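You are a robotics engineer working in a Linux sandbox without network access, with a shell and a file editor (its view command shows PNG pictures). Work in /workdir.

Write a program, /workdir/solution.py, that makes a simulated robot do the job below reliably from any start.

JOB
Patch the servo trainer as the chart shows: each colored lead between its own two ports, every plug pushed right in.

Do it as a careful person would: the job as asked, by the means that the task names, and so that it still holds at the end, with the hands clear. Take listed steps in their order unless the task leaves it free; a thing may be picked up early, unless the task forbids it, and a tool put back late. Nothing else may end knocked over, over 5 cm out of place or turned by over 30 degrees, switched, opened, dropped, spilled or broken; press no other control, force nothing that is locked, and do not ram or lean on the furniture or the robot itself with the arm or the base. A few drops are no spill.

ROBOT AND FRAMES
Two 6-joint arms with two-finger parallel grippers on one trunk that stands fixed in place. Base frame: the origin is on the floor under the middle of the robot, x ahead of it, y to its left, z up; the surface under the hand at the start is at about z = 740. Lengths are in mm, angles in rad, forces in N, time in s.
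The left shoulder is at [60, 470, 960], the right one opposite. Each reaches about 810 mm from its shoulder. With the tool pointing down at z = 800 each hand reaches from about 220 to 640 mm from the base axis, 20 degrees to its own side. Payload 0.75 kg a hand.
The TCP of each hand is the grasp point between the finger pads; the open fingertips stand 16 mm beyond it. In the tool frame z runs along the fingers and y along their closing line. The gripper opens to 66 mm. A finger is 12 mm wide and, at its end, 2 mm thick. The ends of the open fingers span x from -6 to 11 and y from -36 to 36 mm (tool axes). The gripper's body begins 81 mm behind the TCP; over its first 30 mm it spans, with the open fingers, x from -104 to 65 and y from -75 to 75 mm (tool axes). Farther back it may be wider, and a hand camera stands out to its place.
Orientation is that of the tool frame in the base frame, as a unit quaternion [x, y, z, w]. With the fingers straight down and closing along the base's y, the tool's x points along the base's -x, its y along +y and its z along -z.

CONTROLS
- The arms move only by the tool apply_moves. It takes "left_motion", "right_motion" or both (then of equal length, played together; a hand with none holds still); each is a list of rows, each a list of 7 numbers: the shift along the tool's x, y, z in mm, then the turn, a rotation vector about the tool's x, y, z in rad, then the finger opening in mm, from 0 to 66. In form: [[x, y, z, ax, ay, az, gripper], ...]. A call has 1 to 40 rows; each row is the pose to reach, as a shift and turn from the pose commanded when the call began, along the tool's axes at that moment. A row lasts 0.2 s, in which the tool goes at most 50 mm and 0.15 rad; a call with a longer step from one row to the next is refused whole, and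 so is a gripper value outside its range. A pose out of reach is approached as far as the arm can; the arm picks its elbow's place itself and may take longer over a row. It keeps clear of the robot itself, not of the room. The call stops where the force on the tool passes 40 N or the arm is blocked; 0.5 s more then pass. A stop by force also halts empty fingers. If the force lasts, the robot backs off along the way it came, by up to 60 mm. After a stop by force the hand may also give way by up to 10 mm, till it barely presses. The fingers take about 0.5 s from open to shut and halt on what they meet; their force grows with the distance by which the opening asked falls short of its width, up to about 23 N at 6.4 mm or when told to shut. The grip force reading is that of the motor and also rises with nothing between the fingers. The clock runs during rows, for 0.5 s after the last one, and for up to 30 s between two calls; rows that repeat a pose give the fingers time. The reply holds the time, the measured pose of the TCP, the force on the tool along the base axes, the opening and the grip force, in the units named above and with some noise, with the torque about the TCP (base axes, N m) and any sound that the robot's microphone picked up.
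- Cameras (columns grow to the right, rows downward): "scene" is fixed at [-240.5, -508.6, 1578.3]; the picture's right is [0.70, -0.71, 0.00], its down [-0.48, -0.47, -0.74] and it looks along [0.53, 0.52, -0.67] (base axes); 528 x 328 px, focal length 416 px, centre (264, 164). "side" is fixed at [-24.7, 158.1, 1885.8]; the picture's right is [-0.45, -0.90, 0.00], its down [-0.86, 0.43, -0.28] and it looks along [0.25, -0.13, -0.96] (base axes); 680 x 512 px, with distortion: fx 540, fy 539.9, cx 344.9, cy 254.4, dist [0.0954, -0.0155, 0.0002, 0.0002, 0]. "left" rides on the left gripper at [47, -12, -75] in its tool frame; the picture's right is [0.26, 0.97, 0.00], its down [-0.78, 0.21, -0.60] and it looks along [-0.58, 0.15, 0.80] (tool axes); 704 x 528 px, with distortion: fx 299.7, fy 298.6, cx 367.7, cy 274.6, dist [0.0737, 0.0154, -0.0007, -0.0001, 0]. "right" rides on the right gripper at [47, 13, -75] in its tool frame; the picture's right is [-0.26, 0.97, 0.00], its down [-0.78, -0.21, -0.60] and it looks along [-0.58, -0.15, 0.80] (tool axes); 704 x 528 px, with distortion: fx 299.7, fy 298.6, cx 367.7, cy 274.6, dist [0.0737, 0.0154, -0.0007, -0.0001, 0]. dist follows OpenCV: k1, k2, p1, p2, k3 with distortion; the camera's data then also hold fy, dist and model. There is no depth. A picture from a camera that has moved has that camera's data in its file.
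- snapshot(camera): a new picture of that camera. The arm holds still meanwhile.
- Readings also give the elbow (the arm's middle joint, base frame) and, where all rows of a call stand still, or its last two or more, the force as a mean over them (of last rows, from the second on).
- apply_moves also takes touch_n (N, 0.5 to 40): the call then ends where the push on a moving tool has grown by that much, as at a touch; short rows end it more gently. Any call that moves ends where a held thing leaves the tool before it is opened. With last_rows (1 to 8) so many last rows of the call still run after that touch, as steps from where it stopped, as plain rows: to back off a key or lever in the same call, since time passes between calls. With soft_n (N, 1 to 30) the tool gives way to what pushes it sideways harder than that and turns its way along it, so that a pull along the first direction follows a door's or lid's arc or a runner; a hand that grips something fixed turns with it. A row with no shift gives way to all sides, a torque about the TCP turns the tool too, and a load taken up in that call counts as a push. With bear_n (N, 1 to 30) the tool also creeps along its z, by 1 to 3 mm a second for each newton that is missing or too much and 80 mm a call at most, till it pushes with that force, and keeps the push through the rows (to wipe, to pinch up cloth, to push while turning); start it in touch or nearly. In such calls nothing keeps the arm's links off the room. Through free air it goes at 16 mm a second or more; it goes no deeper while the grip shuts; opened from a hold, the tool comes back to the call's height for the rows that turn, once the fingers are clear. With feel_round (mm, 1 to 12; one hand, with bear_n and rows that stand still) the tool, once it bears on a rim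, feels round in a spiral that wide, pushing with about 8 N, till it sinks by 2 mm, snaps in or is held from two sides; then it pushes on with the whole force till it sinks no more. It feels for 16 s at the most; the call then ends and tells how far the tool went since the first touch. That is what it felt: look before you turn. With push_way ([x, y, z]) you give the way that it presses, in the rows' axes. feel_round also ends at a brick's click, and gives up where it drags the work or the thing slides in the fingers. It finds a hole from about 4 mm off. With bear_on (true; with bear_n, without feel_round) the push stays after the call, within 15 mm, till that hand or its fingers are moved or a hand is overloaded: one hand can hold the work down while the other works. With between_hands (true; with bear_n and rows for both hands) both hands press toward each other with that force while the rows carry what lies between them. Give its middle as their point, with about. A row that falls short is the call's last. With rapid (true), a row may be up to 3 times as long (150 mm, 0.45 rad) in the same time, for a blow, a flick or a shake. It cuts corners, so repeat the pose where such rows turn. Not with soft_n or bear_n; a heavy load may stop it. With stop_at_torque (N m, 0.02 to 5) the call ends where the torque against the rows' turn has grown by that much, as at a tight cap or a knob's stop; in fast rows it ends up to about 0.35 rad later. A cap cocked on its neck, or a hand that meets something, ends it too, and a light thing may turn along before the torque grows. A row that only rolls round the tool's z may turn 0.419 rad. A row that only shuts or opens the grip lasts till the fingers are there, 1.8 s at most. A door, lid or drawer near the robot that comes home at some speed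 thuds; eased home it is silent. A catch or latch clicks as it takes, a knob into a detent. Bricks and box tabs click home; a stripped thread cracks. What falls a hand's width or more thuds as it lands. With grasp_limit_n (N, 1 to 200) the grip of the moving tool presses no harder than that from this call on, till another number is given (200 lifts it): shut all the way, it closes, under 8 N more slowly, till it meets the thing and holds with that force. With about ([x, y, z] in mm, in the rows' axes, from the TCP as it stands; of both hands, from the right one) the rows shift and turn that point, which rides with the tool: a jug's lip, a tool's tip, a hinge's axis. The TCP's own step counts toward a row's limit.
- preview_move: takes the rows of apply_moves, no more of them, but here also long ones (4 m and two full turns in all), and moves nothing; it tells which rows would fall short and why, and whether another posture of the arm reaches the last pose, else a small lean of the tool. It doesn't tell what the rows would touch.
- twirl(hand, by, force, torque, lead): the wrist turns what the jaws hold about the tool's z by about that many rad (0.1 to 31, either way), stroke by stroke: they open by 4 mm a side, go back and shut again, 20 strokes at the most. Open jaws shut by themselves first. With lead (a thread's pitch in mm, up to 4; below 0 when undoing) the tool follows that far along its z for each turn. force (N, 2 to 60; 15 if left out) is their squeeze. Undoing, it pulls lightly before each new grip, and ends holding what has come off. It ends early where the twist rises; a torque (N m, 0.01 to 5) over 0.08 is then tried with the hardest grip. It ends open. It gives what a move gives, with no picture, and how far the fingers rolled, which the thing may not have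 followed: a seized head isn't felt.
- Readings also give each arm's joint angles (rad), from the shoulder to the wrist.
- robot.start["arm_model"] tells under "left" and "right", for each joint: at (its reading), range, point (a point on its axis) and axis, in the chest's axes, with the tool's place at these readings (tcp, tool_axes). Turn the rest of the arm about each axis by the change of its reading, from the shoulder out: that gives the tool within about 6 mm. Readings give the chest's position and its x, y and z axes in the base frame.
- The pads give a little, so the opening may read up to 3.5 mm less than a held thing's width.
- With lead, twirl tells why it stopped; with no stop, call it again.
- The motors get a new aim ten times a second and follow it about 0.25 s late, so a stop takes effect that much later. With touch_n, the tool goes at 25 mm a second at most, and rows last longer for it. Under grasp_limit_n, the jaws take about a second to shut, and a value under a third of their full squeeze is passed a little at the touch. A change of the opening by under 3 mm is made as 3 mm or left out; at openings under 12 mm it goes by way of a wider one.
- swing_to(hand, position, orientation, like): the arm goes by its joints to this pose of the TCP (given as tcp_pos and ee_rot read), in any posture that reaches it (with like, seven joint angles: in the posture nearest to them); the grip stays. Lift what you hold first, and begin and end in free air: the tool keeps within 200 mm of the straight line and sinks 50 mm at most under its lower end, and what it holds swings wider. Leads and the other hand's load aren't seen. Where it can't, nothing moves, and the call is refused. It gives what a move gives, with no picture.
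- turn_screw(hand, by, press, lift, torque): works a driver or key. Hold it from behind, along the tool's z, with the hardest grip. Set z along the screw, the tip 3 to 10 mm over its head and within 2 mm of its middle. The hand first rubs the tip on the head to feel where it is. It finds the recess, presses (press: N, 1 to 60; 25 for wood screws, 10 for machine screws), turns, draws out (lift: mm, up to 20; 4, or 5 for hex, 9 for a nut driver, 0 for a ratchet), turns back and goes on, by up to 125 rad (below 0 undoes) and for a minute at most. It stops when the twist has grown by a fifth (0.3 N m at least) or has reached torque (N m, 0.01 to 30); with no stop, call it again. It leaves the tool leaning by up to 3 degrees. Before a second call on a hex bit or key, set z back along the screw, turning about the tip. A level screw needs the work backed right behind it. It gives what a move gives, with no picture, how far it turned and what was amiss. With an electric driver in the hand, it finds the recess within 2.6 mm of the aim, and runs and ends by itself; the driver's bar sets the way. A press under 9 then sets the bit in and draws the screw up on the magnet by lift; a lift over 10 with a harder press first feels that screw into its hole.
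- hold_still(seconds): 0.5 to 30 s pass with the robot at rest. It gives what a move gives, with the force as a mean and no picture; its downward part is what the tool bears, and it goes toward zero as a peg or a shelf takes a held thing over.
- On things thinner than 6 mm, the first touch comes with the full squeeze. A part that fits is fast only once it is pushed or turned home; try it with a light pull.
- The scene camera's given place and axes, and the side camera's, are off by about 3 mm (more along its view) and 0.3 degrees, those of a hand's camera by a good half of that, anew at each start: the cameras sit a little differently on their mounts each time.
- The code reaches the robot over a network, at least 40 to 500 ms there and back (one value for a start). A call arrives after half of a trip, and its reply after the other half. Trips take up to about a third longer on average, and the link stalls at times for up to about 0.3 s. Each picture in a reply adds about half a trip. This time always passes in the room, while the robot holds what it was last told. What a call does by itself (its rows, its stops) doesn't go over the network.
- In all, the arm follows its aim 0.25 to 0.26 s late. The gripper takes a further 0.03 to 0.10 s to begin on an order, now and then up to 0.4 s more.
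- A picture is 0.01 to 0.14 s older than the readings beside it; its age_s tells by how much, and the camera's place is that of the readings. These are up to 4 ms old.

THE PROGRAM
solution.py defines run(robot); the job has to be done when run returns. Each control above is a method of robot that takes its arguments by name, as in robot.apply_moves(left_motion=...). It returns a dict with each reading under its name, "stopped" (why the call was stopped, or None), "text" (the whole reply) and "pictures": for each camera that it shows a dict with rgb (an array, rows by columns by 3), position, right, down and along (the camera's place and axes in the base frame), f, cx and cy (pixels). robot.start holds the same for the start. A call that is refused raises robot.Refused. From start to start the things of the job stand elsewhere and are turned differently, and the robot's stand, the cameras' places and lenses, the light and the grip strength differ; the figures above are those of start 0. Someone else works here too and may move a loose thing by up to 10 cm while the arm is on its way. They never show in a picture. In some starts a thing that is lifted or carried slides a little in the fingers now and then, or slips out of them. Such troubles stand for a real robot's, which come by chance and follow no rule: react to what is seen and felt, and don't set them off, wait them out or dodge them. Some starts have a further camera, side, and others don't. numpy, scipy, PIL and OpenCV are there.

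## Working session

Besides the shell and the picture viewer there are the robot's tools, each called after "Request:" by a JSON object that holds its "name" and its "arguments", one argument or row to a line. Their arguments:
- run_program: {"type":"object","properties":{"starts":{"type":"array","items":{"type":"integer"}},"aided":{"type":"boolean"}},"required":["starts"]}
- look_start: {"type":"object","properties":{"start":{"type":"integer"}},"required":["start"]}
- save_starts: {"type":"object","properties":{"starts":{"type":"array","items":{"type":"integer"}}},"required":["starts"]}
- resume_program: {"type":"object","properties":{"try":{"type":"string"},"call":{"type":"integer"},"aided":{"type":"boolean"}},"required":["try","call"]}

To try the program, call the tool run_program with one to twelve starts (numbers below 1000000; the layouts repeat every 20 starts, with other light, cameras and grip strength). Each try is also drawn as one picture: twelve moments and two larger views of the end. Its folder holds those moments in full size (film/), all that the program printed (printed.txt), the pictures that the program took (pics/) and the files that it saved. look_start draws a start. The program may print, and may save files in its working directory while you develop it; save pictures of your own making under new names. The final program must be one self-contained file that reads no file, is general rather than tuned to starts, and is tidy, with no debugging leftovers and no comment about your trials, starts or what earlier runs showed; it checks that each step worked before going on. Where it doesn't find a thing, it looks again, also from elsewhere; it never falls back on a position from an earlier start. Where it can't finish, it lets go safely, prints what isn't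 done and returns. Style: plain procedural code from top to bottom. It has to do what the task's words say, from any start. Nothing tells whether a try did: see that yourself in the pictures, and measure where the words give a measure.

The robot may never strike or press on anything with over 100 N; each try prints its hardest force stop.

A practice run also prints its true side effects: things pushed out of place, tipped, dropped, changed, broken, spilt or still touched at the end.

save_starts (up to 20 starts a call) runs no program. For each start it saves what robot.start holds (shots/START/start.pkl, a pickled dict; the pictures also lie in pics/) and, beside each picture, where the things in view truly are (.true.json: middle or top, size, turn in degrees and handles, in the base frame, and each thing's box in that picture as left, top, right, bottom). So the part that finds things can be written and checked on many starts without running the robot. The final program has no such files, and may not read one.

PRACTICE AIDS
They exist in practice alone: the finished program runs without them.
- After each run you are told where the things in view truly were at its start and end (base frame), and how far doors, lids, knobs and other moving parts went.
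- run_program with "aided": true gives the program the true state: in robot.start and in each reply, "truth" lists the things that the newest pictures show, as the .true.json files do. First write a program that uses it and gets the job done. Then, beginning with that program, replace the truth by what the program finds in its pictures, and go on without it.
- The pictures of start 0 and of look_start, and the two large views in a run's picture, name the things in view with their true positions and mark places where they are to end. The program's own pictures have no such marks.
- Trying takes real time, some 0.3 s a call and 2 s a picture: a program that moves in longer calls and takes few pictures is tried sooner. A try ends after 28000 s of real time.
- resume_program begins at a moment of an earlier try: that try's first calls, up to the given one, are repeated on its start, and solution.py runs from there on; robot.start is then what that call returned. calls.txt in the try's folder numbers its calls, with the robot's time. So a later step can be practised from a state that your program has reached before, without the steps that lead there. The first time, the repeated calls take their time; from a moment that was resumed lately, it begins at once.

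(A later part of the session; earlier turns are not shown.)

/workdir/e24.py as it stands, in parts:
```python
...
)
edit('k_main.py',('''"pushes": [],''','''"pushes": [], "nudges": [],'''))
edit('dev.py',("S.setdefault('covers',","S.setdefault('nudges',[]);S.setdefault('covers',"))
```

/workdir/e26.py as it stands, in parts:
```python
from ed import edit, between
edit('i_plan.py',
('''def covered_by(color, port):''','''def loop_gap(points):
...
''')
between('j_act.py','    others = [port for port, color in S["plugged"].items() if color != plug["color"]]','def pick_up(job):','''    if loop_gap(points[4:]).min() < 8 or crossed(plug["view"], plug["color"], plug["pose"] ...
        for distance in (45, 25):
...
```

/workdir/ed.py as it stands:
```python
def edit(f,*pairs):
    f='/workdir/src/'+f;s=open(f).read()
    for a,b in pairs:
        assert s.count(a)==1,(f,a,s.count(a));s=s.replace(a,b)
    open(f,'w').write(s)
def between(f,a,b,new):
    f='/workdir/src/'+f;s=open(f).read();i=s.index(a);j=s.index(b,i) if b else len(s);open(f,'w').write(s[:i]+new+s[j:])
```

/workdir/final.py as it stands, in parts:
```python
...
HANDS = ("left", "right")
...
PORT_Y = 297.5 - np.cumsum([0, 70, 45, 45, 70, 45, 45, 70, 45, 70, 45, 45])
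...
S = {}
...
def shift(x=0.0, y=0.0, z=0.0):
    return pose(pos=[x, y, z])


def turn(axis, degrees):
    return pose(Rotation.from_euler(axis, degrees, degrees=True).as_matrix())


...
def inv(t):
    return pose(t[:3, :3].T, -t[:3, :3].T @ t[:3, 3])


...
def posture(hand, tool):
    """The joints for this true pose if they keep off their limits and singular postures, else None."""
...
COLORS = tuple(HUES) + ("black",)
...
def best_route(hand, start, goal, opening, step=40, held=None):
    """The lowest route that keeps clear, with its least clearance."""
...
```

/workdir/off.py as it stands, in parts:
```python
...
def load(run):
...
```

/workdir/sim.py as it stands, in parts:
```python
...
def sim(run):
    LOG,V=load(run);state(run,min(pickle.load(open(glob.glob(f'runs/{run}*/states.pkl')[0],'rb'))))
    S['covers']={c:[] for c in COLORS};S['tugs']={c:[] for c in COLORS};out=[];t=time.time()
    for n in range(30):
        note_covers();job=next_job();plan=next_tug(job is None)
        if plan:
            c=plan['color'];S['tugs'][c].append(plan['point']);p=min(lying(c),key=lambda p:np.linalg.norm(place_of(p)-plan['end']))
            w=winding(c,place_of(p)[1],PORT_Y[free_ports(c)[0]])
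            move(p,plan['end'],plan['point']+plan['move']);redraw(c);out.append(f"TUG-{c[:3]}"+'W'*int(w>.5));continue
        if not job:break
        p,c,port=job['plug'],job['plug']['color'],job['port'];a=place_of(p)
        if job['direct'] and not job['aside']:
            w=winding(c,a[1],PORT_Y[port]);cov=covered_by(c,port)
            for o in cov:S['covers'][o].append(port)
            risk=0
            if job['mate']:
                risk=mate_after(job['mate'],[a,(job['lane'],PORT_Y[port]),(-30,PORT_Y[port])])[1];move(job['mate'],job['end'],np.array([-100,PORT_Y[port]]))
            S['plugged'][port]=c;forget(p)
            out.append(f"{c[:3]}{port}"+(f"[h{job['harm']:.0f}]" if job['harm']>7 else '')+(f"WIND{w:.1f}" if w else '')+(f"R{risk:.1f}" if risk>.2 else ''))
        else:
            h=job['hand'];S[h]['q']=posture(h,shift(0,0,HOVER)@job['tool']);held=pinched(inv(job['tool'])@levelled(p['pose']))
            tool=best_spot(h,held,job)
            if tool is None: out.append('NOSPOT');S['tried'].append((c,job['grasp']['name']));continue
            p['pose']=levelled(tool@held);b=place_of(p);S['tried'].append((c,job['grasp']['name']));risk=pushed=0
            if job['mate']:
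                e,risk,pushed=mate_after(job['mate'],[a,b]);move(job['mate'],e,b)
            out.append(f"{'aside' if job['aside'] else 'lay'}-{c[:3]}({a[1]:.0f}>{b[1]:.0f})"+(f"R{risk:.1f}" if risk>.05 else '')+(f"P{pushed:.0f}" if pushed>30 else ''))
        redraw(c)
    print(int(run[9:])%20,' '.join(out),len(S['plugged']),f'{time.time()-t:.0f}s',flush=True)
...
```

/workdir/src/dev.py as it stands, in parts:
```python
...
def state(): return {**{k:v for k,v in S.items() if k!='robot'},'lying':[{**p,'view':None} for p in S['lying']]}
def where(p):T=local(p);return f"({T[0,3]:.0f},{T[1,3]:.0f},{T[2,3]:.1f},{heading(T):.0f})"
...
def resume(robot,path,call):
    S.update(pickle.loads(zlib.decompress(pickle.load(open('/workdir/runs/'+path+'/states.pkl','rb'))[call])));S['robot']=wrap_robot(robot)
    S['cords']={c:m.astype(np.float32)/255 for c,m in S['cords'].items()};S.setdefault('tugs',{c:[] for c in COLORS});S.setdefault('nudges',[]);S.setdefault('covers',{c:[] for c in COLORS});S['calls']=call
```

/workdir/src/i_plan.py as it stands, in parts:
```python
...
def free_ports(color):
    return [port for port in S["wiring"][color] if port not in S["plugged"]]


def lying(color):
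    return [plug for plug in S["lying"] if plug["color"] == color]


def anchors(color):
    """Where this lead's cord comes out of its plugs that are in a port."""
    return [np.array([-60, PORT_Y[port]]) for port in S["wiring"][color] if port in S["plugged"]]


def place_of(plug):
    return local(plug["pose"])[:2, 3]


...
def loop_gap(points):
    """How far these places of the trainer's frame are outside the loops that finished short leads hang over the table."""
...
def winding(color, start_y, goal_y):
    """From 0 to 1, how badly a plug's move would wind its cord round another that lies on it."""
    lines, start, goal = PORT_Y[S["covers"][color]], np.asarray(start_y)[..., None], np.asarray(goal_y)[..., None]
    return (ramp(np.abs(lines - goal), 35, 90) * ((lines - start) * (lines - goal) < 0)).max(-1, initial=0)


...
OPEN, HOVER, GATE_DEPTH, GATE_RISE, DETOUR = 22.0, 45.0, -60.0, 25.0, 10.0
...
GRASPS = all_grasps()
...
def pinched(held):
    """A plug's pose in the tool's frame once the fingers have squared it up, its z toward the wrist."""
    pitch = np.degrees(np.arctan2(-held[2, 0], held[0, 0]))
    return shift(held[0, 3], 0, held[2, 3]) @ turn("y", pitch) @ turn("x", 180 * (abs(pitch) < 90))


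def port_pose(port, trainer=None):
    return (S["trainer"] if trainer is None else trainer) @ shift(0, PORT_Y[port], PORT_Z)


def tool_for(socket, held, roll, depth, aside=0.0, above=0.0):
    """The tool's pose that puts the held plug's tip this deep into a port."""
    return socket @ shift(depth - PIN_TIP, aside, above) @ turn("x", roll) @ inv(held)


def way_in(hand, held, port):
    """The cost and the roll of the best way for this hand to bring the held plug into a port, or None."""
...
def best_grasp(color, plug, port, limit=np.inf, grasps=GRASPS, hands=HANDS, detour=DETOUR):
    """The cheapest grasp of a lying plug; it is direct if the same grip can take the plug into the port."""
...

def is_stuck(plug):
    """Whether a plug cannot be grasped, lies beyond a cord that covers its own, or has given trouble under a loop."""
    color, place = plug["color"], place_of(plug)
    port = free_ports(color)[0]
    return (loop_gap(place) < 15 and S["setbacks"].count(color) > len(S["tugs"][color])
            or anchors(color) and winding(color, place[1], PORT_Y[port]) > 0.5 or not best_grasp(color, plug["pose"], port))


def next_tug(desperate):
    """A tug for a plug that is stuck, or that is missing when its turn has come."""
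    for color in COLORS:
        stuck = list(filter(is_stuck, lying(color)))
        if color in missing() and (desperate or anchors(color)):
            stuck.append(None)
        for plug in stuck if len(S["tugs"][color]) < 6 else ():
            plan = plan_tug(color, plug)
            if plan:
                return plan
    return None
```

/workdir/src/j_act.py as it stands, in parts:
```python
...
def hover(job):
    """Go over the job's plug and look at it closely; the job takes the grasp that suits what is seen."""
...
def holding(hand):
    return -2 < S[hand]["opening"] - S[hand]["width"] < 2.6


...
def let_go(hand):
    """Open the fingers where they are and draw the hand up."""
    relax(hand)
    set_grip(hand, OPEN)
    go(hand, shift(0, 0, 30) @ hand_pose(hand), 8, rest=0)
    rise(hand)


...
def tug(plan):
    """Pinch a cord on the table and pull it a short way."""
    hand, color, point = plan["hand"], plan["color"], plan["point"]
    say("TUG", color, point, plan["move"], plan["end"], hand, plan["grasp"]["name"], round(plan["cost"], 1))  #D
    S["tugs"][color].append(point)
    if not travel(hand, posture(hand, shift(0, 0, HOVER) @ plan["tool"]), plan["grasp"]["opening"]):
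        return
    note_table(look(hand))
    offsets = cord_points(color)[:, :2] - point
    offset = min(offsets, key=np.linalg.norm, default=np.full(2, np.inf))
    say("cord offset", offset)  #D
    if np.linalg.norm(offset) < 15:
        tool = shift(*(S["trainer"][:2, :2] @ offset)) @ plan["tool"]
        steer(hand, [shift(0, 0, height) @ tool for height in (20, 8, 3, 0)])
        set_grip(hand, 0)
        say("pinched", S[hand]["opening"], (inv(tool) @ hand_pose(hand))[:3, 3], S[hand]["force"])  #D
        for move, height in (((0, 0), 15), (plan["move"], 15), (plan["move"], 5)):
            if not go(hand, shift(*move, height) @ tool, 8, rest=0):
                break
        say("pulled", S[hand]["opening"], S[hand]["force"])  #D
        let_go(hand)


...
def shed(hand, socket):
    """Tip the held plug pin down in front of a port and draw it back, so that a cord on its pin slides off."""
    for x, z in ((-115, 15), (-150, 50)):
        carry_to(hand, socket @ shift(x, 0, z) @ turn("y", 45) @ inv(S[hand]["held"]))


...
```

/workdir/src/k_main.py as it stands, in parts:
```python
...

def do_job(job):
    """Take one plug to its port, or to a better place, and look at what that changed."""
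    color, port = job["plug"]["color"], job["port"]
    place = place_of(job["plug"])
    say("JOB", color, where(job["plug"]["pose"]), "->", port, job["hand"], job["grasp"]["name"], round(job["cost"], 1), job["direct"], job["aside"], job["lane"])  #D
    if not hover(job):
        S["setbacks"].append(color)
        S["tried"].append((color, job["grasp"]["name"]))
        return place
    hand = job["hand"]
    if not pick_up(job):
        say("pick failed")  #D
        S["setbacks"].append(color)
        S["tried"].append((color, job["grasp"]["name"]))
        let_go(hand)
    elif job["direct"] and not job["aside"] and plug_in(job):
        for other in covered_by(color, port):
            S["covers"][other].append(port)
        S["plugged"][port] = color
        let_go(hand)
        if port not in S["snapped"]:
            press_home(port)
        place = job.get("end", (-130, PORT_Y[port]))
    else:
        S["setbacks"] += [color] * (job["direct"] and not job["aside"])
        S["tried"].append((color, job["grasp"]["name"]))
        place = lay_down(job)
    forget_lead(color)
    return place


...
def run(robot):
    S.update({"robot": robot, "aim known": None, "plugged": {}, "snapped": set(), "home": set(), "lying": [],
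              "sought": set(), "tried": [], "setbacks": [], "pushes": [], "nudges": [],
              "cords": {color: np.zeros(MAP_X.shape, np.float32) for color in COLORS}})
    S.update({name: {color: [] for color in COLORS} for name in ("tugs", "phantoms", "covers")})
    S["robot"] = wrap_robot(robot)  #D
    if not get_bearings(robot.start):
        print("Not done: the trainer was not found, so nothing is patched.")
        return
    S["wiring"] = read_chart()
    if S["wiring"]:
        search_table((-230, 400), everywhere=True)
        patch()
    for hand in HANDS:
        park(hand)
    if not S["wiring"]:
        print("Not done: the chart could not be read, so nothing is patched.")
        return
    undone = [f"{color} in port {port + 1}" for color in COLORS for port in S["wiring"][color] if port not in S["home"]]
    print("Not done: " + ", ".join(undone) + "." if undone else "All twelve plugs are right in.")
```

```bash
cd /workdir && cat > e27.py <<'E'
from ed import edit, between
edit('j_act.py',
 ('''S[hand]["width"] < 2.6''','''S[hand]["width"] < 2.2'''),
 ('''    for x, z in ((-115, 15), (-150, 50)):''','''    for x, z in ((-115, 15), (-150, 15), (-195, 15), (-185, 60)):'''),
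 ('''    S["tugs"][color].append(point)
''','''    S["tugs"][color].append(point)
    S["troubles"][color].clear()
'''))
between('i_plan.py','def is_stuck(plug):','def next_tug','''def is_stuck(plug):
    """Whether a plug keeps giving trouble where it lies, lies beyond a cord that covers its own, or cannot be grasped."""
    color, place = plug["color"], place_of(plug)
    port = free_ports(color)[0]
    troubles = sum(np.linalg.norm(place - spot) < 30 for spot in S["troubles"][color])
    return (troubles >= (1 if loop_gap(place) < 15 else 3)
            or anchors(color) and winding(color, place[1], PORT_Y[port]) > 0.5 or not best_grasp(color, plug["pose"], port))


''')
edit('k_main.py',
 ('''def do_job(job):''','''def note_try(job, failed):
    """Remember a grasp that did not get its plug in, so that the next try is made differently."""
    color = job["plug"]["color"]
    S["tried"].append((color, job["grasp"]["name"]))
    if failed:
        S["setbacks"].append(color)
        S["troubles"][color].append(place_of(job["plug"]))


def do_job(job):'''),
 ('''    if not hover(job):
        S["setbacks"].append(color)
        S["tried"].append((color, job["grasp"]["name"]))
''','''    if not hover(job):
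        note_try(job, True)
'''),
 ('''        S["setbacks"].append(color)
        S["tried"].append((color, job["grasp"]["name"]))
        let_go(hand)
''','''        note_try(job, True)
        let_go(hand)
'''),
 ('''        S["setbacks"] += [color] * (job["direct"] and not job["aside"])
        S["tried"].append((color, job["grasp"]["name"]))
''','''        note_try(job, job["direct"] and not job["aside"])
'''),
 ('''("tugs", "phantoms", "covers")''','''("tugs", "troubles", "phantoms", "covers")'''))
edit('dev.py',("S.setdefault('nudges',[]);","S.setdefault('nudges',[]);S.setdefault('troubles',{c:[] for c in COLORS});"))
E
python3 e27.py && ./final.sh && sed -i "s/S\['tugs'\]={c:\[\] for c in COLORS};out/S['tugs']={c:[] for c in COLORS};S['troubles']={c:[] for c in COLORS};out/" sim.py && cat > t111.py <<'E'
exec(open('off.py').read())
def say(*a):pass
for run in ('034_start196','034_start185','034_start182','034_start183'):
    LOG,V=load(run);print(run,S['trainer'][:3,3])
    for port in range(12):
        o=[]
        for hand in HANDS:
            held=pinched(inv([g for g in GRASPS if g['name']==(-3,25,0,0)][0]['tool']))
            w=way_in(hand,held,port)
            if not w: o.append(hand[0]+' -');continue
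            s=port_pose(port);r=[];q0=posture(hand,tool_for(s,held,w[1],GATE_DEPTH,0,GATE_RISE));first=q0
            for x,z in ((-115, 15), (-150, 15), (-195, 15), (-185, 60)):
                q=posture(hand,s@shift(x,0,z)@turn('y',45)@inv(held))
                if q is None: r.append('x');continue
                r.append(f"{best_route(hand,q0,q,OPEN,18,held)[1]:.0f}");q0=q
            r.append(f"{best_route(hand,q0,first,OPEN,18,held)[1]:.0f}")
            o.append(hand[0]+f' c{w[0]:.1f} '+','.join(r))
        print('  ',port,' | '.join(o))
for run,call,color in (('034_start182',856,'yellow'),('034_start196',310,'green')):
    LOG,V=load(run);state(run,call);S['troubles']={c:[] for c in COLORS}
    print(next_tug(False))
    p=min(lying(color),key=lambda p:abs(place_of(p)[1]-40));S['troubles'][color]=[place_of(p)]*3
    t=next_tug(False);print(where(p['pose']),t and {k:t[k] for k in('point','move','end','cost','hand')})
E
python3 t111.py
```

```text
unused globals []
long lines []
2059 final.py
034_start196 [522.6   5.4 741.2]
   0 l c1.1 7,7,7,18,19 | r -
   1 l c0.2 7,7,7,18,19 | r -
   2 l c0.0 7,7,7,18,19 | r -
   3 l c0.0 7,7,7,18,19 | r -
   4 l c0.2 7,7,7,18,19 | r -
   5 l c1.8 x,x,7,18,19 | r -
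   6 l - | r c2.3 x,x,7,18,19
   7 l - | r c0.0 7,7,7,18,19
   8 l - | r c0.0 7,7,7,18,19
   9 l - | r c0.1 7,7,7,18,19
   10 l - | r c0.7 7,7,7,18,19
   11 l - | r c1.3 7,7,7,18,19
034_start185 [472.6 -40.6 741. ]
   0 l c1.2 7,7,7,18,19 | r -
   1 l c0.2 7,7,7,18,19 | r -
   2 l c0.0 7,7,7,18,19 | r -
   3 l c0.0 7,7,7,18,19 | r -
   4 l c0.3 7,7,7,18,19 | r c2.6 x,x,7,x,10
   5 l c2.2 x,x,7,18,19 | r c0.6 x,7,7,18,19
   6 l - | r c0.0 7,7,7,18,19
   7 l - | r c0.0 7,7,7,18,19
   8 l - | r c0.0 7,7,7,18,19
   9 l - | r c0.9 7,7,7,18,19
   10 l - | r c1.6 7,7,7,18,19
   11 l - | r -
034_start182 [524.4  67.4 740.3]
   0 l - | r -
   1 l c1.1 7,7,7,18,19 | r -
   2 l c0.5 7,7,7,18,19 | r -
   3 l c0.0 7,7,7,18,19 | r -
   4 l c0.0 7,7,7,18,19 | r -
   5 l c0.0 7,7,7,18,19 | r -
   6 l c1.2 x,7,7,18,19 | r -
   7 l - | r c1.7 x,x,7,18,19
   8 l - | r c0.1 7,7,7,18,19
   9 l - | r c0.0 7,7,7,18,19
   10 l - | r c0.0 7,7,7,18,19
   11 l - | r c0.2 7,7,7,18,19
034_start183 [516.9 -37.3 742.5]
   0 l c1.1 7,7,7,18,19 | r -
   1 l c0.1 7,7,7,18,19 | r -
   2 l c0.0 7,7,7,18,19 | r -
   3 l c0.0 7,7,7,18,19 | r -
   4 l c1.5 x,x,7,18,19 | r -
   5 l - | r c1.9 x,x,7,18,19
   6 l - | r c0.2 x,7,7,18,19
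   7 l - | r c0.0 7,7,7,18,19
   8 l - | r c0.0 7,7,7,18,19
   9 l - | r c0.8 7,7,7,18,19
   10 l - | r c1.4 7,7,7,18,19
   11 l - | r c2.0 7,7,7,18,19
None
(-100,5,7.0,37) {'point': array([-159. ,  -36.5]), 'move': array([-84.9,  70. ]), 'end': array([-175.4,    9.4]), 'cost': np.float64(10.549212616957409), 'hand': 'left'}
None
(-155,81,7.0,68) {'point': array([-186.,  -23.]), 'move': array([-54. , -44.6]), 'end': array([-182.5,   23.8]), 'cost': np.float64(10.015504725277424), 'hand': 'right'}
```

```bash
cd /workdir && (timeout 200 python3 sim.py 0 > o1.txt 2>&1 & timeout 200 python3 sim.py 1 > o2.txt 2>&1; wait); cut -c1-170 o1.txt o2.txt | awk '{print $1, $(NF-1), $NF}' | tr '\n' ';'; grep -c Error o1.txt o2.txt; cat lint.py; grep -nE "say\(|#D|pickle|open\(" final.py; mkdir -p old/src_035 && cp src/*.py old/src_035/ && cp final.py solution.py && cp final.py old/final_035.py && python3 -c "import solution; print(solution.run)"
```

```text
0 12 9s;2 12 2s;4 12 5s;6 12 4s;8 12 3s;10 12 4s;12 12 9s;14 12 5s;16 12 3s;18 12 4s;1 12 4s;3 12 4s;5 12 5s;7 12 6s;9 12 5s;11 12 4s;13 12 5s;15 12 5s;17 12 3s;19 12 3s;o1.txt:0
o2.txt:0
import ast,sys,symtable,builtins
src=open(sys.argv[1]).read();tree=ast.parse(src);top=symtable.symtable(src,'s','exec')
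G={s.get_name() for s in top.get_symbols() if s.is_assigned() or s.is_imported() or s.is_namespace()}
def walk(t):
    yield t
    for c in t.get_children(): yield from walk(c)
for t in walk(top):
    for s in t.get_symbols():
        if s.is_global() and s.is_referenced() and s.get_name() not in G and not hasattr(builtins,s.get_name()): print('undefined',s.get_name(),t.get_name())
loads={n.id for n in ast.walk(tree) if isinstance(n,ast.Name) and isinstance(n.ctx,ast.Load)}
print('unused globals',sorted(G-loads-{'run'}))
for f in ast.walk(tree):
    if isinstance(f,ast.FunctionDef):
        st={n.id for n in ast.walk(f) if isinstance(n,ast.Name) and isinstance(n.ctx,ast.Store)}|{a.arg for a in f.args.args}|{h.name for h in ast.walk(f) if isinstance(h,ast.ExceptHandler) and h.name}
        ld={n.id for n in ast.walk(f) if isinstance(n,ast.Name) and isinstance(n.ctx,ast.Load)}
        if st-ld-{'_'}: print('unused in',f.name,st-ld-{'_'})
print('long lines',[(i+1,len(l)) for i,l in enumerate(src.split('\n')) if len(l)>132])
<function run at 0x7fd916b4d1c0>
```

Request:
{"name": "run_program", "arguments": {
  "starts": [200,204,206,207,208,211,213,218,216,202,209,210]
}}

```text
start 200: the program ran to its end; ended at 1443 s after 857 calls; force stops 1, the hardest at 40 N; side effects: none; picture: runs/035_start200/film.png
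truly, at the start (base frame, mm): red lead middle [226.0, 364.0, 743.0]; red plug middle [236.0, 517.0, 747.0], turned 167.0 degrees; red plug middle [214.0, 212.0, 747.0], turned 6.0 degrees; yellow lead middle [396.0, -269.0, 743.0]; yellow plug middle [408.0, -117.0, 747.0], turned 166.0 degrees; yellow plug middle [386.0, -422.0, 747.0], turned 166.0 degrees; blue lead middle [297.0, -177.0, 743.0]; blue plug middle [286.0, -24.0, 747.0], turned 177.0 degrees; blue plug middle [317.0, -329.0, 747.0], turned 14.0 degrees; black lead middle [288.0, 334.0, 743.0]; black plug middle [298.0, 487.0, 747.0], turned 3.0 degrees; black plug middle [269.0, 182.0, 747.0], turned 166.0 degrees; green lead middle [413.0, -57.0, 743.0]; green plug middle [394.0, 205.0, 747.0], turned 175.0 degrees; green plug middle [434.0, -320.0, 747.0], turned 175.0 degrees; orange lead middle [373.0, 47.0, 743.0]
truly, at the end (base frame, mm): red lead middle [374.0, 328.0, 778.0]; red plug middle [463.0, 357.0, 787.0], turned 86.0 degrees; red plug middle [463.0, 287.0, 787.0], turned -90.0 degrees; yellow lead middle [374.0, 162.0, 775.0]; yellow plug middle [463.0, 197.0, 787.0], turned 77.0 degrees; yellow plug middle [463.0, 127.0, 787.0], turned 155.0 degrees; blue lead middle [374.0, 2.0, 778.0]; blue plug middle [463.0, 37.0, 787.0], turned 33.0 degrees; blue plug middle [463.0, -32.0, 787.0], turned 102.0 degrees; black lead middle [386.0, -108.0, 766.0]; black plug middle [463.0, -77.0, 787.0], turned 89.0 degrees; black plug middle [463.0, -148.0, 787.0], turned -173.0 degrees; green lead middle [348.0, -35.0, 757.0]; green plug middle [463.0, 83.0, 787.0], turned 72.0 degrees; green plug middle [463.0, -192.0, 787.0], turned -168.0 degrees; orange lead middle [322.0, 16.0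, 755.0]
All twelve plugs are right in.

start 204: the program ran to its end; ended at 1162 s after 797 calls; force stops 0; side effects: none; picture: runs/035_start204/film.png
truly, at the start (base frame, mm): red lead middle [263.0, 266.0, 743.0]; red plug middle [253.0, 419.0, 747.0], turned 175.0 degrees; red plug middle [271.0, 113.0, 747.0], turned 13.0 degrees; yellow lead middle [355.0, -157.0, 743.0]; yellow plug middle [389.0, -8.0, 747.0], turned 158.0 degrees; yellow plug middle [323.0, -307.0, 747.0], turned 157.0 degrees; blue lead middle [292.0, -105.0, 743.0]; blue plug middle [315.0, 47.0, 747.0], turned 164.0 degrees; blue plug middle [277.0, -257.0, 747.0], turned 1.0 degrees; black lead middle [379.0, 296.0, 743.0]; black plug middle [369.0, 449.0, 747.0], turned 10.0 degrees; black plug middle [380.0, 143.0, 747.0], turned 174.0 degrees; green lead middle [459.0, -82.0, 743.0]; green plug middle [473.0, 181.0, 747.0], turned 167.0 degrees; green plug middle [446.0, -345.0, 747.0], turned 168.0 degrees; orange lead middle [490.0, 68.0, 743.0]
truly, at the end (base frame, mm): red lead middle [424.0, 323.0, 778.0]; red plug middle [513.0, 358.0, 787.0], turned 90.0 degrees; red plug middle [513.0, 288.0, 787.0], turned -94.0 degrees; yellow lead middle [424.0, 161.0, 775.0]; yellow plug middle [513.0, 198.0, 787.0], turned 92.0 degrees; yellow plug middle [513.0, 128.0, 787.0], turned -57.0 degrees; blue lead middle [424.0, 2.0, 778.0]; blue plug middle [513.0, 38.0, 787.0], turned -90.0 degrees; blue plug middle [513.0, -33.0, 787.0], turned -92.0 degrees; black lead middle [438.0, -111.0, 770.0]; black plug middle [513.0, -77.0, 787.0], turned 90.0 degrees; black plug middle [513.0, -147.0, 787.0], turned 90.0 degrees; green lead middle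 [392.0, -41.0, 760.0]; green plug middle [513.0, 83.0, 787.0], turned 79.0 degrees; green plug middle [513.0, -192.0, 787.0], turned 103.0 degrees; orange lead middle [381.0, 16.0, 755.0]
All twelve plugs are right in.

start 206: the program ran to its end; ended at 1256 s after 866 calls; force stops 2, the hardest at 40 N; side effects: none; picture: runs/035_start206/film.png
truly, at the start (base frame, mm): red lead middle [272.0, 197.0, 743.0]; red plug middle [268.0, 350.0, 747.0], turned 173.0 degrees; red plug middle [275.0, 44.0, 747.0], turned 11.0 degrees; yellow lead middle [356.0, -301.0, 743.0]; yellow plug middle [331.0, -150.0, 747.0], turned -180.0 degrees; yellow plug middle [383.0, -451.0, 747.0], turned 180.0 degrees; blue lead middle [288.0, -203.0, 743.0]; blue plug middle [289.0, -49.0, 747.0], turned 173.0 degrees; blue plug middle [295.0, -355.0, 747.0], turned 10.0 degrees; black lead middle [356.0, 302.0, 743.0]; black plug middle [371.0, 454.0, 747.0], turned 1.0 degrees; black plug middle [332.0, 151.0, 747.0], turned 164.0 degrees; green lead middle [418.0, -113.0, 743.0]; green plug middle [385.0, 148.0, 747.0], turned 178.0 degrees; green plug middle [453.0, -373.0, 747.0], turned 178.0 degrees; orange lead middle [479.0, 89.0, 743.0]
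truly, at the end (base frame, mm): red lead middle [424.0, 273.0, 778.0]; red plug middle [513.0, 308.0, 787.0], turned 89.0 degrees; red plug middle [513.0, 237.0, 787.0], turned 160.0 degrees; yellow lead middle [423.0, 114.0, 777.0]; yellow plug middle [513.0, 148.0, 787.0], turned 36.0 degrees; yellow plug middle [513.0, 78.0, 787.0], turned -96.0 degrees; blue lead middle [468.0, -78.0, 774.0]; blue plug middle [513.0, -13.0, 787.0], turned 90.0 degrees; blue plug middle [513.0, -83.0, 787.0], turned -155.0 degrees; black lead middle [423.0, -158.0, 778.0]; black plug middle [513.0, -127.0, 787.0], turned 155.0 degrees; black plug middle [513.0, -198.0, 787.0], turned 89.0 degrees; green lead middle [389.0, -99.0, 760.0]; green plug middle [513.0, 32.0, 787.0], turned -88.0 degrees; green plug middle [513.0, -243.0, 787.0], turned -106.0 degrees; orange lead middle [378.0, -36.0, 756.0]
All twelve plugs are right in.

start 207: the program ran to its end; ended at 1677 s after 1132 calls; force stops 3, the hardest at 40 N; side effects: none; picture: runs/035_start207/film.png
truly, at the start (base frame, mm): red lead middle [217.0, 277.0, 743.0]; red plug middle [198.0, 429.0, 747.0], turned 178.0 degrees; red plug middle [234.0, 125.0, 747.0], turned 16.0 degrees; yellow lead middle [358.0, -229.0, 743.0]; yellow plug middle [400.0, -82.0, 747.0], turned 156.0 degrees; yellow plug middle [314.0, -376.0, 747.0], turned 17.0 degrees; blue lead middle [209.0, -134.0, 743.0]; blue plug middle [201.0, 19.0, 747.0], turned 176.0 degrees; blue plug middle [225.0, -286.0, 747.0], turned 13.0 degrees; black lead middle [283.0, 361.0, 743.0]; black plug middle [282.0, 514.0, 747.0], turned 7.0 degrees; black plug middle [275.0, 208.0, 747.0], turned 170.0 degrees;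 green lead middle [314.0, 66.0, 743.0]; green plug middle [315.0, 330.0, 747.0], turned 170.0 degrees; green plug middle [314.0, -196.0, 747.0], turned 171.0 degrees; orange lead middle [409.0, 158.0, 743.0]
truly, at the end (base frame, mm): red lead middle [434.0, 396.0, 784.0]; red plug middle [463.0, 407.0, 787.0], turned 90.0 degrees; red plug middle [463.0, 338.0, 787.0], turned -90.0 degrees; yellow lead middle [374.0, 212.0, 775.0]; yellow plug middle [463.0, 247.0, 787.0], turned -46.0 degrees; yellow plug middle [463.0, 177.0, 787.0], turned -124.0 degrees; blue lead middle [374.0, 50.0, 778.0]; blue plug middle [463.0, 87.0, 787.0], turned 77.0 degrees; blue plug middle [463.0, 17.0, 787.0], turned -83.0 degrees; black lead middle [373.0, -58.0, 777.0]; black plug middle [463.0, -27.0, 787.0], turned -151.0 degrees; black plug middle [463.0, -98.0, 787.0], turned 90.0 degrees; green lead middle [338.0, 1.0, 761.0]; green plug middle [463.0, 132.0, 787.0], turned -74.0 degrees; green plug middle [463.0, -142.0, 787.0], turned -69.0 degrees; orange lead middle [327.0, 66.0, 753.0]
All twelve plugs are right in.

start 208: the program ran to its end; ended at 1104 s after 746 calls; force stops 0; side effects: none; picture: runs/035_start208/film.png
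truly, at the start (base frame, mm): red lead middle [272.0, 281.0, 743.0]; red plug middle [269.0, 434.0, 747.0], turned 172.0 degrees; red plug middle [274.0, 128.0, 747.0], turned 11.0 degrees; yellow lead middle [423.0, -255.0, 743.0]; yellow plug middle [473.0, -111.0, 747.0], turned 145.0 degrees; yellow plug middle [379.0, -401.0, 747.0], turned -8.0 degrees; blue lead middle [285.0, -247.0, 743.0]; blue plug middle [294.0, -94.0, 747.0], turned 170.0 degrees; blue plug middle [284.0, -400.0, 747.0], turned 7.0 degrees; black lead middle [425.0, 374.0, 743.0]; black plug middle [392.0, 523.0, 747.0], turned 28.0 degrees; black plug middle [447.0, 222.0, 747.0], turned 151.0 degrees; green lead middle [414.0, 54.0, 744.0]; green plug middle [365.0, 312.0, 747.0], turned 180.0 degrees; green plug middle [463.0, -204.0, 747.0], turned -66.0 degrees; orange lead middle [377.0, 69.0, 742.0]
truly, at the end (base frame, mm): red lead middle [424.0, 323.0, 778.0]; red plug middle [513.0, 358.0, 787.0], turned 88.0 degrees; red plug middle [513.0, 288.0, 787.0], turned -93.0 degrees; yellow lead middle [452.0, 191.0, 774.0]; yellow plug middle [513.0, 128.0, 787.0], turned 111.0 degrees; yellow plug middle [513.0, 198.0, 787.0], turned -94.0 degrees; blue lead middle [424.0, 2.0, 778.0]; blue plug middle [513.0, 38.0, 787.0], turned 89.0 degrees; blue plug middle [513.0, -32.0, 787.0], turned -91.0 degrees; black lead middle [424.0, -106.0, 777.0]; black plug middle [513.0, -77.0, 787.0], turned -51.0 degrees; black plug middle [513.0, -147.0, 787.0], turned 129.0 degrees; green lead middle [388.0, -49.0, 761.0]; green plug middle [513.0, 83.0, 787.0], turned 62.0 degrees; green plug middle [513.0, -192.0, 787.0], turned 107.0 degrees; orange lead middle [377.0, 17.0,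 755.0]
All twelve plugs are right in.

start 211: the program ran to its end; ended at 1382 s after 905 calls; force stops 0; side effects: none; picture: runs/035_start211/film.png
truly, at the start (base frame, mm): red lead middle [247.0, 196.0, 743.0]; red plug middle [247.0, 349.0, 747.0], turned 171.0 degrees; red plug middle [246.0, 43.0, 747.0], turned 9.0 degrees; yellow lead middle [343.0, -201.0, 743.0]; yellow plug middle [322.0, -49.0, 747.0], turned 179.0 degrees; yellow plug middle [366.0, -352.0, 747.0], turned 178.0 degrees; blue lead middle [276.0, -110.0, 743.0]; blue plug middle [291.0, 42.0, 747.0], turned 167.0 degrees; blue plug middle [269.0, -263.0, 747.0], turned 4.0 degrees; black lead middle [318.0, 327.0, 743.0]; black plug middle [297.0, 479.0, 747.0], turned 15.0 degrees; black plug middle [331.0, 175.0, 747.0], turned 178.0 degrees; green lead middle [459.0, 1.0, 743.0]; green plug middle [435.0, 263.0, 747.0], turned 176.0 degrees; green plug middle [484.0, -261.0, 747.0], turned 176.0 degrees; orange lead middle [401.0, -5.0, 743.0]
truly, at the end (base frame, mm): red lead middle [423.0, 321.0, 779.0]; red plug middle [513.0, 357.0, 787.0], turned 87.0 degrees; red plug middle [513.0, 287.0, 787.0], turned -90.0 degrees; yellow lead middle [423.0, 164.0, 778.0]; yellow plug middle [513.0, 198.0, 787.0], turned -142.0 degrees; yellow plug middle [513.0, 127.0, 787.0], turned 74.0 degrees; blue lead middle [424.0, -5.0, 779.0]; blue plug middle [513.0, 37.0, 787.0], turned -89.0 degrees; blue plug middle [513.0, -33.0, 787.0], turned -88.0 degrees; black lead middle [444.0, -110.0, 768.0]; black plug middle [513.0, -77.0, 787.0], turned -170.0 degrees; black plug middle [513.0, -148.0, 787.0], turned -90.0 degrees; green lead middle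 [417.0, -35.0, 753.0]; green plug middle [513.0, 83.0, 787.0], turned -75.0 degrees; green plug middle [509.0, -193.0, 792.0], turned -132.0 degrees; orange lead middle [390.0, -1.0, 755.0]
All twelve plugs are right in.

start 213: the program ran to its end; ended at 1330 s after 933 calls; force stops 0; side effects: none; picture: runs/035_start213/film.png
truly, at the start (base frame, mm): red lead middle [249.0, 375.0, 743.0]; red plug middle [246.0, 528.0, 747.0], turned 172.0 degrees; red plug middle [251.0, 222.0, 747.0], turned 11.0 degrees; yellow lead middle [335.0, -162.0, 743.0]; yellow plug middle [313.0, -11.0, 747.0], turned 179.0 degrees; yellow plug middle [360.0, -314.0, 747.0], turned 179.0 degrees; blue lead middle [253.0, -140.0, 743.0]; blue plug middle [246.0, 13.0, 747.0], turned 175.0 degrees; blue plug middle [267.0, -292.0, 747.0], turned 12.0 degrees; black lead middle [350.0, 302.0, 743.0]; black plug middle [304.0, 447.0, 747.0], turned 24.0 degrees; black plug middle [388.0, 153.0, 747.0], turned -172.0 degrees; green lead middle [458.0, 89.0, 744.0]; green plug middle [464.0, 350.0, 747.0], turned 173.0 degrees; green plug middle [472.0, -172.0, 747.0], turned 10.0 degrees; orange lead middle [471.0, 54.0, 743.0]
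truly, at the end (base frame, mm): red lead middle [424.0, 379.0, 777.0]; red plug middle [513.0, 407.0, 787.0], turned 88.0 degrees; red plug middle [513.0, 337.0, 787.0], turned -91.0 degrees; yellow lead middle [423.0, 214.0, 778.0]; yellow plug middle [513.0, 248.0, 787.0], turned -39.0 degrees; yellow plug middle [513.0, 177.0, 787.0], turned 15.0 degrees; blue lead middle [424.0, 52.0, 777.0]; blue plug middle [513.0, 88.0, 787.0], turned -81.0 degrees; blue plug middle [513.0, 18.0, 787.0], turned 89.0 degrees; black lead middle [439.0, -61.0, 768.0]; black plug middle [513.0, -27.0, 787.0], turned -86.0 degrees; black plug middle [513.0, -98.0, 787.0], turned 86.0 degrees; green lead middle [388.0, -1.0, 761.0]; green plug middle [513.0, 132.0, 787.0], turned -76.0 degrees; green plug middle [513.0, -142.0, 787.0], turned 103.0 degrees; orange lead middle [373.0, 57.0, 756.0]
All twelve plugs are right in.

start 218: the program ran to its end; ended at 1437 s after 819 calls; force stops 0; side effects: none; picture: runs/035_start218/film.png
truly, at the start (base frame, mm): red lead middle [267.0, 296.0, 743.0]; red plug middle [271.0, 449.0, 747.0], turned 169.0 degrees; red plug middle [261.0, 143.0, 747.0], turned 8.0 degrees; yellow lead middle [286.0, -105.0, 743.0]; yellow plug middle [263.0, 46.0, 747.0], turned 180.0 degrees; yellow plug middle [312.0, -256.0, 747.0], turned 179.0 degrees; blue lead middle [262.0, -200.0, 743.0]; blue plug middle [263.0, -47.0, 747.0], turned 173.0 degrees; blue plug middle [269.0, -353.0, 747.0], turned 10.0 degrees; black lead middle [328.0, 234.0, 743.0]; black plug middle [314.0, 386.0, 747.0], turned 12.0 degrees; black plug middle [333.0, 81.0, 747.0], turned 175.0 degrees; green lead middle [469.0, -76.0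, 743.0]; green plug middle [473.0, 187.0, 747.0], turned 10.0 degrees; green plug middle [468.0, -339.0, 747.0], turned 170.0 degrees; orange lead middle [502.0, 115.0, 743.0]
truly, at the end (base frame, mm): red lead middle [424.0, 272.0, 778.0]; red plug middle [513.0, 307.0, 787.0], turned 89.0 degrees; red plug middle [513.0, 237.0, 787.0], turned -124.0 degrees; yellow lead middle [423.0, 114.0, 777.0]; yellow plug middle [513.0, 148.0, 787.0], turned 71.0 degrees; yellow plug middle [513.0, 77.0, 787.0], turned -114.0 degrees; blue lead middle [470.0, -78.0, 778.0]; blue plug middle [513.0, -13.0, 787.0], turned 89.0 degrees; blue plug middle [513.0, -83.0, 787.0], turned 135.0 degrees; black lead middle [439.0, -167.0, 766.0]; black plug middle [513.0, -127.0, 787.0], turned 92.0 degrees; black plug middle [513.0, -198.0, 787.0], turned -88.0 degrees; green lead middle [387.0, -102.0, 762.0]; green plug middle [513.0, 33.0, 787.0], turned -89.0 degrees; green plug middle [513.0, -242.0, 787.0], turned 113.0 degrees; orange lead middle [377.0, -56.0, 755.0]
All twelve plugs are right in.

start 216: the program ran to its end; ended at 1311 s after 985 calls; force stops 2, the hardest at 40 N; side effects: none; picture: runs/035_start216/film.png
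truly, at the start (base frame, mm): red lead middle [260.0, 275.0, 743.0]; red plug middle [255.0, 428.0, 747.0], turned 173.0 degrees; red plug middle [262.0, 122.0, 747.0], turned 11.0 degrees; yellow lead middle [313.0, -175.0, 743.0]; yellow plug middle [320.0, -23.0, 747.0], turned 168.0 degrees; yellow plug middle [308.0, -328.0, 747.0], turned 168.0 degrees; blue lead middle [257.0, -166.0, 743.0]; blue plug middle [272.0, -14.0, 747.0], turned 167.0 degrees; blue plug middle [251.0, -319.0, 747.0], turned 4.0 degrees; black lead middle [364.0, 279.0, 743.0]; black plug middle [334.0, 429.0, 747.0], turned 18.0 degrees; black plug middle [386.0, 128.0, 747.0], turned -178.0 degrees; green lead middle [498.0, -99.0, 743.0]; green plug middle [506.0, 164.0, 747.0], turned 169.0 degrees; green plug middle [492.0, -361.0, 747.0], turned 169.0 degrees; orange lead middle [370.0, -15.0, 743.0]
truly, at the end (base frame, mm): red lead middle [424.0, 273.0, 778.0]; red plug middle [513.0, 308.0, 787.0], turned 91.0 degrees; red plug middle [513.0, 237.0, 787.0], turned 13.0 degrees; yellow lead middle [423.0, 117.0, 777.0]; yellow plug middle [513.0, 148.0, 787.0], turned -63.0 degrees; yellow plug middle [513.0, 77.0, 787.0], turned -77.0 degrees; blue lead middle [471.0, -78.0, 780.0]; blue plug middle [513.0, -13.0, 787.0], turned 89.0 degrees; blue plug middle [513.0, -83.0, 787.0], turned -145.0 degrees; black lead middle [423.0, -157.0, 778.0]; black plug middle [513.0, -127.0, 787.0], turned -61.0 degrees; black plug middle [513.0, -197.0, 787.0], turned 87.0 degrees; green lead middle [388.0, -102.0, 760.0]; green plug middle [513.0, 33.0, 787.0], turned 75.0 degrees; green plug middle [513.0, -242.0, 787.0], turned -173.0 degrees; orange lead middle [365.0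, -61.0, 757.0]
All twelve plugs are right in.

start 202: the program ran to its end; ended at 1369 s after 816 calls; force stops 1, the hardest at 40 N; side effects: none; picture: runs/035_start202/film.png
truly, at the start (base frame, mm): red lead middle [279.0, 355.0, 743.0]; red plug middle [273.0, 508.0, 747.0], turned 173.0 degrees; red plug middle [283.0, 202.0, 747.0], turned 12.0 degrees; yellow lead middle [336.0, -175.0, 743.0]; yellow plug middle [334.0, -22.0, 747.0], turned 172.0 degrees; yellow plug middle [340.0, -328.0, 747.0], turned 171.0 degrees; blue lead middle [269.0, -210.0, 743.0]; blue plug middle [259.0, -57.0, 747.0], turned 176.0 degrees; blue plug middle [286.0, -362.0, 747.0], turned 13.0 degrees; black lead middle [296.0, 204.0, 743.0]; black plug middle [316.0, 355.0, 747.0], turned -1.0 degrees; black plug middle [267.0, 53.0, 747.0], turned 162.0 degrees; green lead middle [347.0, 118.0, 743.0]; green plug middle [355.0, 381.0, 747.0], turned 169.0 degrees; green plug middle [341.0, -145.0, 747.0], turned 169.0 degrees; orange lead middle [464.0, 107.0, 743.0]
truly, at the end (base frame, mm): red lead middle [424.0, 323.0, 778.0]; red plug middle [513.0, 358.0, 787.0], turned 90.0 degrees; red plug middle [513.0, 288.0, 787.0], turned -18.0 degrees; yellow lead middle [443.0, 141.0, 771.0]; yellow plug middle [513.0, 198.0, 787.0], turned -74.0 degrees; yellow plug middle [513.0, 128.0, 787.0], turned -91.0 degrees; blue lead middle [425.0, 3.0, 773.0]; blue plug middle [513.0, 38.0, 787.0], turned 89.0 degrees; blue plug middle [513.0, -32.0, 787.0], turned -92.0 degrees; black lead middle [424.0, -106.0, 775.0]; black plug middle [513.0, -77.0, 787.0], turned -92.0 degrees; black plug middle [513.0, -147.0, 787.0], turned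 -94.0 degrees; green lead middle [435.0, -5.0, 776.0]; green plug middle [513.0, 83.0, 787.0], turned -84.0 degrees; green plug middle [513.0, -192.0, 787.0], turned 94.0 degrees; orange lead middle [375.0, 7.0, 755.0]
All twelve plugs are right in.

start 209: the program ran to its end; ended at 1479 s after 824 calls; force stops 0; side effects: none; picture: runs/035_start209/film.png
truly, at the start (base frame, mm): red lead middle [267.0, 266.0, 743.0]; red plug middle [256.0, 419.0, 747.0], turned 174.0 degrees; red plug middle [275.0, 113.0, 747.0], turned 13.0 degrees; yellow lead middle [440.0, -300.0, 743.0]; yellow plug middle [437.0, -147.0, 747.0], turned 172.0 degrees; yellow plug middle [446.0, -453.0, 747.0], turned 172.0 degrees; blue lead middle [346.0, -253.0, 743.0]; blue plug middle [342.0, -100.0, 747.0], turned 175.0 degrees; blue plug middle [359.0, -405.0, 747.0], turned 12.0 degrees; black lead middle [445.0, 178.0, 744.0]; black plug middle [492.0, 312.0, 747.0], turned 163.0 degrees; black plug middle [320.0, 116.0, 747.0], turned 162.0 degrees; green lead middle [479.0, -6.0, 744.0]; green plug middle [414.0, 248.0, 747.0], turned -148.0 degrees; green plug middle [504.0, -267.0, 747.0], turned 179.0 degrees; orange lead middle [384.0, 54.0, 743.0]
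truly, at the end (base frame, mm): red lead middle [424.0, 272.0, 778.0]; red plug middle [513.0, 307.0, 787.0], turned 89.0 degrees; red plug middle [513.0, 237.0, 787.0], turned -157.0 degrees; yellow lead middle [425.0, 121.0, 774.0]; yellow plug middle [513.0, 148.0, 787.0], turned 41.0 degrees; yellow plug middle [513.0, 77.0, 787.0], turned -89.0 degrees; blue lead middle [424.0, -49.0, 778.0]; blue plug middle [513.0, -12.0, 787.0], turned 89.0 degrees; blue plug middle [513.0, -82.0, 787.0], turned -89.0 degrees; black lead middle [424.0, -156.0, 776.0]; black plug middle [513.0, -127.0, 787.0], turned 78.0 degrees; black plug middle [513.0, -197.0, 787.0], turned -130.0 degrees; green lead middle [392.0, -89.0, 760.0]; green plug middle [513.0, 32.0, 787.0], turned -88.0 degrees; green plug middle [513.0, -242.0, 787.0], turned 128.0 degrees; orange lead middle [372.0, -54.0, 755.0]
All twelve plugs are right in.

start 210: the program ran to its end; ended at 1347 s after 905 calls; force stops 0; side effects: none; picture: runs/035_start210/film.png
truly, at the start (base frame, mm): red lead middle [251.0, 237.0, 743.0]; red plug middle [252.0, 390.0, 747.0], turned 171.0 degrees; red plug middle [248.0, 84.0, 747.0], turned 9.0 degrees; yellow lead middle [316.0, -181.0, 743.0]; yellow plug middle [327.0, -29.0, 747.0], turned 167.0 degrees; yellow plug middle [308.0, -334.0, 747.0], turned 166.0 degrees; blue lead middle [335.0, -294.0, 743.0]; blue plug middle [338.0, -140.0, 747.0], turned 172.0 degrees; blue plug middle [340.0, -446.0, 747.0], turned 9.0 degrees; black lead middle [331.0, 243.0, 743.0]; black plug middle [332.0, 396.0, 747.0], turned 6.0 degrees; black plug middle [321.0, 91.0, 747.0], turned 170.0 degrees; green lead middle [459.0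, 117.0, 743.0]; green plug middle [478.0, 380.0, 747.0], turned 7.0 degrees; green plug middle [439.0, -145.0, 747.0], turned 166.0 degrees; orange lead middle [489.0, 116.0, 743.0]
truly, at the end (base frame, mm): red lead middle [424.0, 278.0, 778.0]; red plug middle [513.0, 307.0, 787.0], turned 92.0 degrees; red plug middle [513.0, 237.0, 787.0], turned 105.0 degrees; yellow lead middle [423.0, 115.0, 778.0]; yellow plug middle [513.0, 148.0, 787.0], turned -73.0 degrees; yellow plug middle [513.0, 77.0, 787.0], turned -39.0 degrees; blue lead middle [424.0, -50.0, 777.0]; blue plug middle [513.0, -13.0, 787.0], turned 89.0 degrees; blue plug middle [513.0, -82.0, 787.0], turned 164.0 degrees; black lead middle [437.0, -168.0, 767.0]; black plug middle [513.0, -128.0, 787.0], turned -96.0 degrees; black plug middle [512.0, -198.0, 787.0], turned -89.0 degrees; green lead middle [393.0, -89.0, 761.0]; green plug middle [513.0, 33.0, 787.0], turned -89.0 degrees; green plug middle [513.0, -242.0, 787.0], turned -90.0 degrees; orange lead middle [379.0, -52.0, 755.0]
All twelve plugs are right in.
```

```bash
cd /workdir && ls runs/035_start211 && ls runs/035_start211/pics | grep png | tail -70 | tr '\n' ' '; tail -30 runs/035_start211/calls.txt | cut -c1-200
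```

```text
calls.txt
film
film.png
pics
printed.txt
solution.py
163_right.png 196_right.png 201_left.png 220_left.png 225_right.png 234_right.png 238_right.png 272_left.png 276_right.png 286_right.png 289_right.png 322_right.png 327_left.png 336_left.png 339_left.png 375_left.png 377_left.png 387_left.png 390_left.png 423_right.png 427_right.png 437_right.png 440_right.png 472_right.png 475_right.png 478_right.png 511_right.png 514_right.png 517_right.png 562_right.png 568_right.png 586_right.png 604_right.png 620_right.png 632_right.png 634_right.png 649_right.png 654_left.png 663_left.png 666_left.png 701_left.png 703_left.png 720_left.png 722_left.png 731_left.png 734_left.png 772_left.png 774_left.png 783_left.png 786_left.png 819_left.png 823_right.png 832_right.png 835_right.png 874_left.png 876_left.png 886_left.png 889_left.png 920_left.png 922_left.png 924_left.png 928_right.png 931_right.png 933_right.png 950_right.png 954_left.png 956_left.png 958_left.png 962_right.png 964_right.png 876 1327.1 s apply_moves
877 1328.2 s apply_moves
878 1329.9 s apply_moves
879 1331.1 s apply_moves
880 1332.2 s apply_moves
881 1333.3 s apply_moves
882 1334.4 s apply_moves
883 1335.5 s apply_moves
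884 1336.9 s apply_moves
885 1338.0 s apply_moves
886 1339.4 s apply_moves
887 1341.1 s apply_moves
888 1342.6 s apply_moves
889 1344.1 s apply_moves
890 1344.3 s snapshot
891 1350.9 s apply_moves
892 1351.9 s swing_to
893 1355.8 s apply_moves
894 1356.1 s snapshot
895 1359.8 s apply_moves
896 1360.0 s snapshot
897 1364.8 s apply_moves
898 1365.0 s snapshot
899 1369.7 s apply_moves
900 1370.7 s swing_to
901 1374.6 s apply_moves
902 1374.8 s snapshot
903 1377.2 s apply_moves
904 1377.4 s snapshot
905 1382.0 s apply_moves
```

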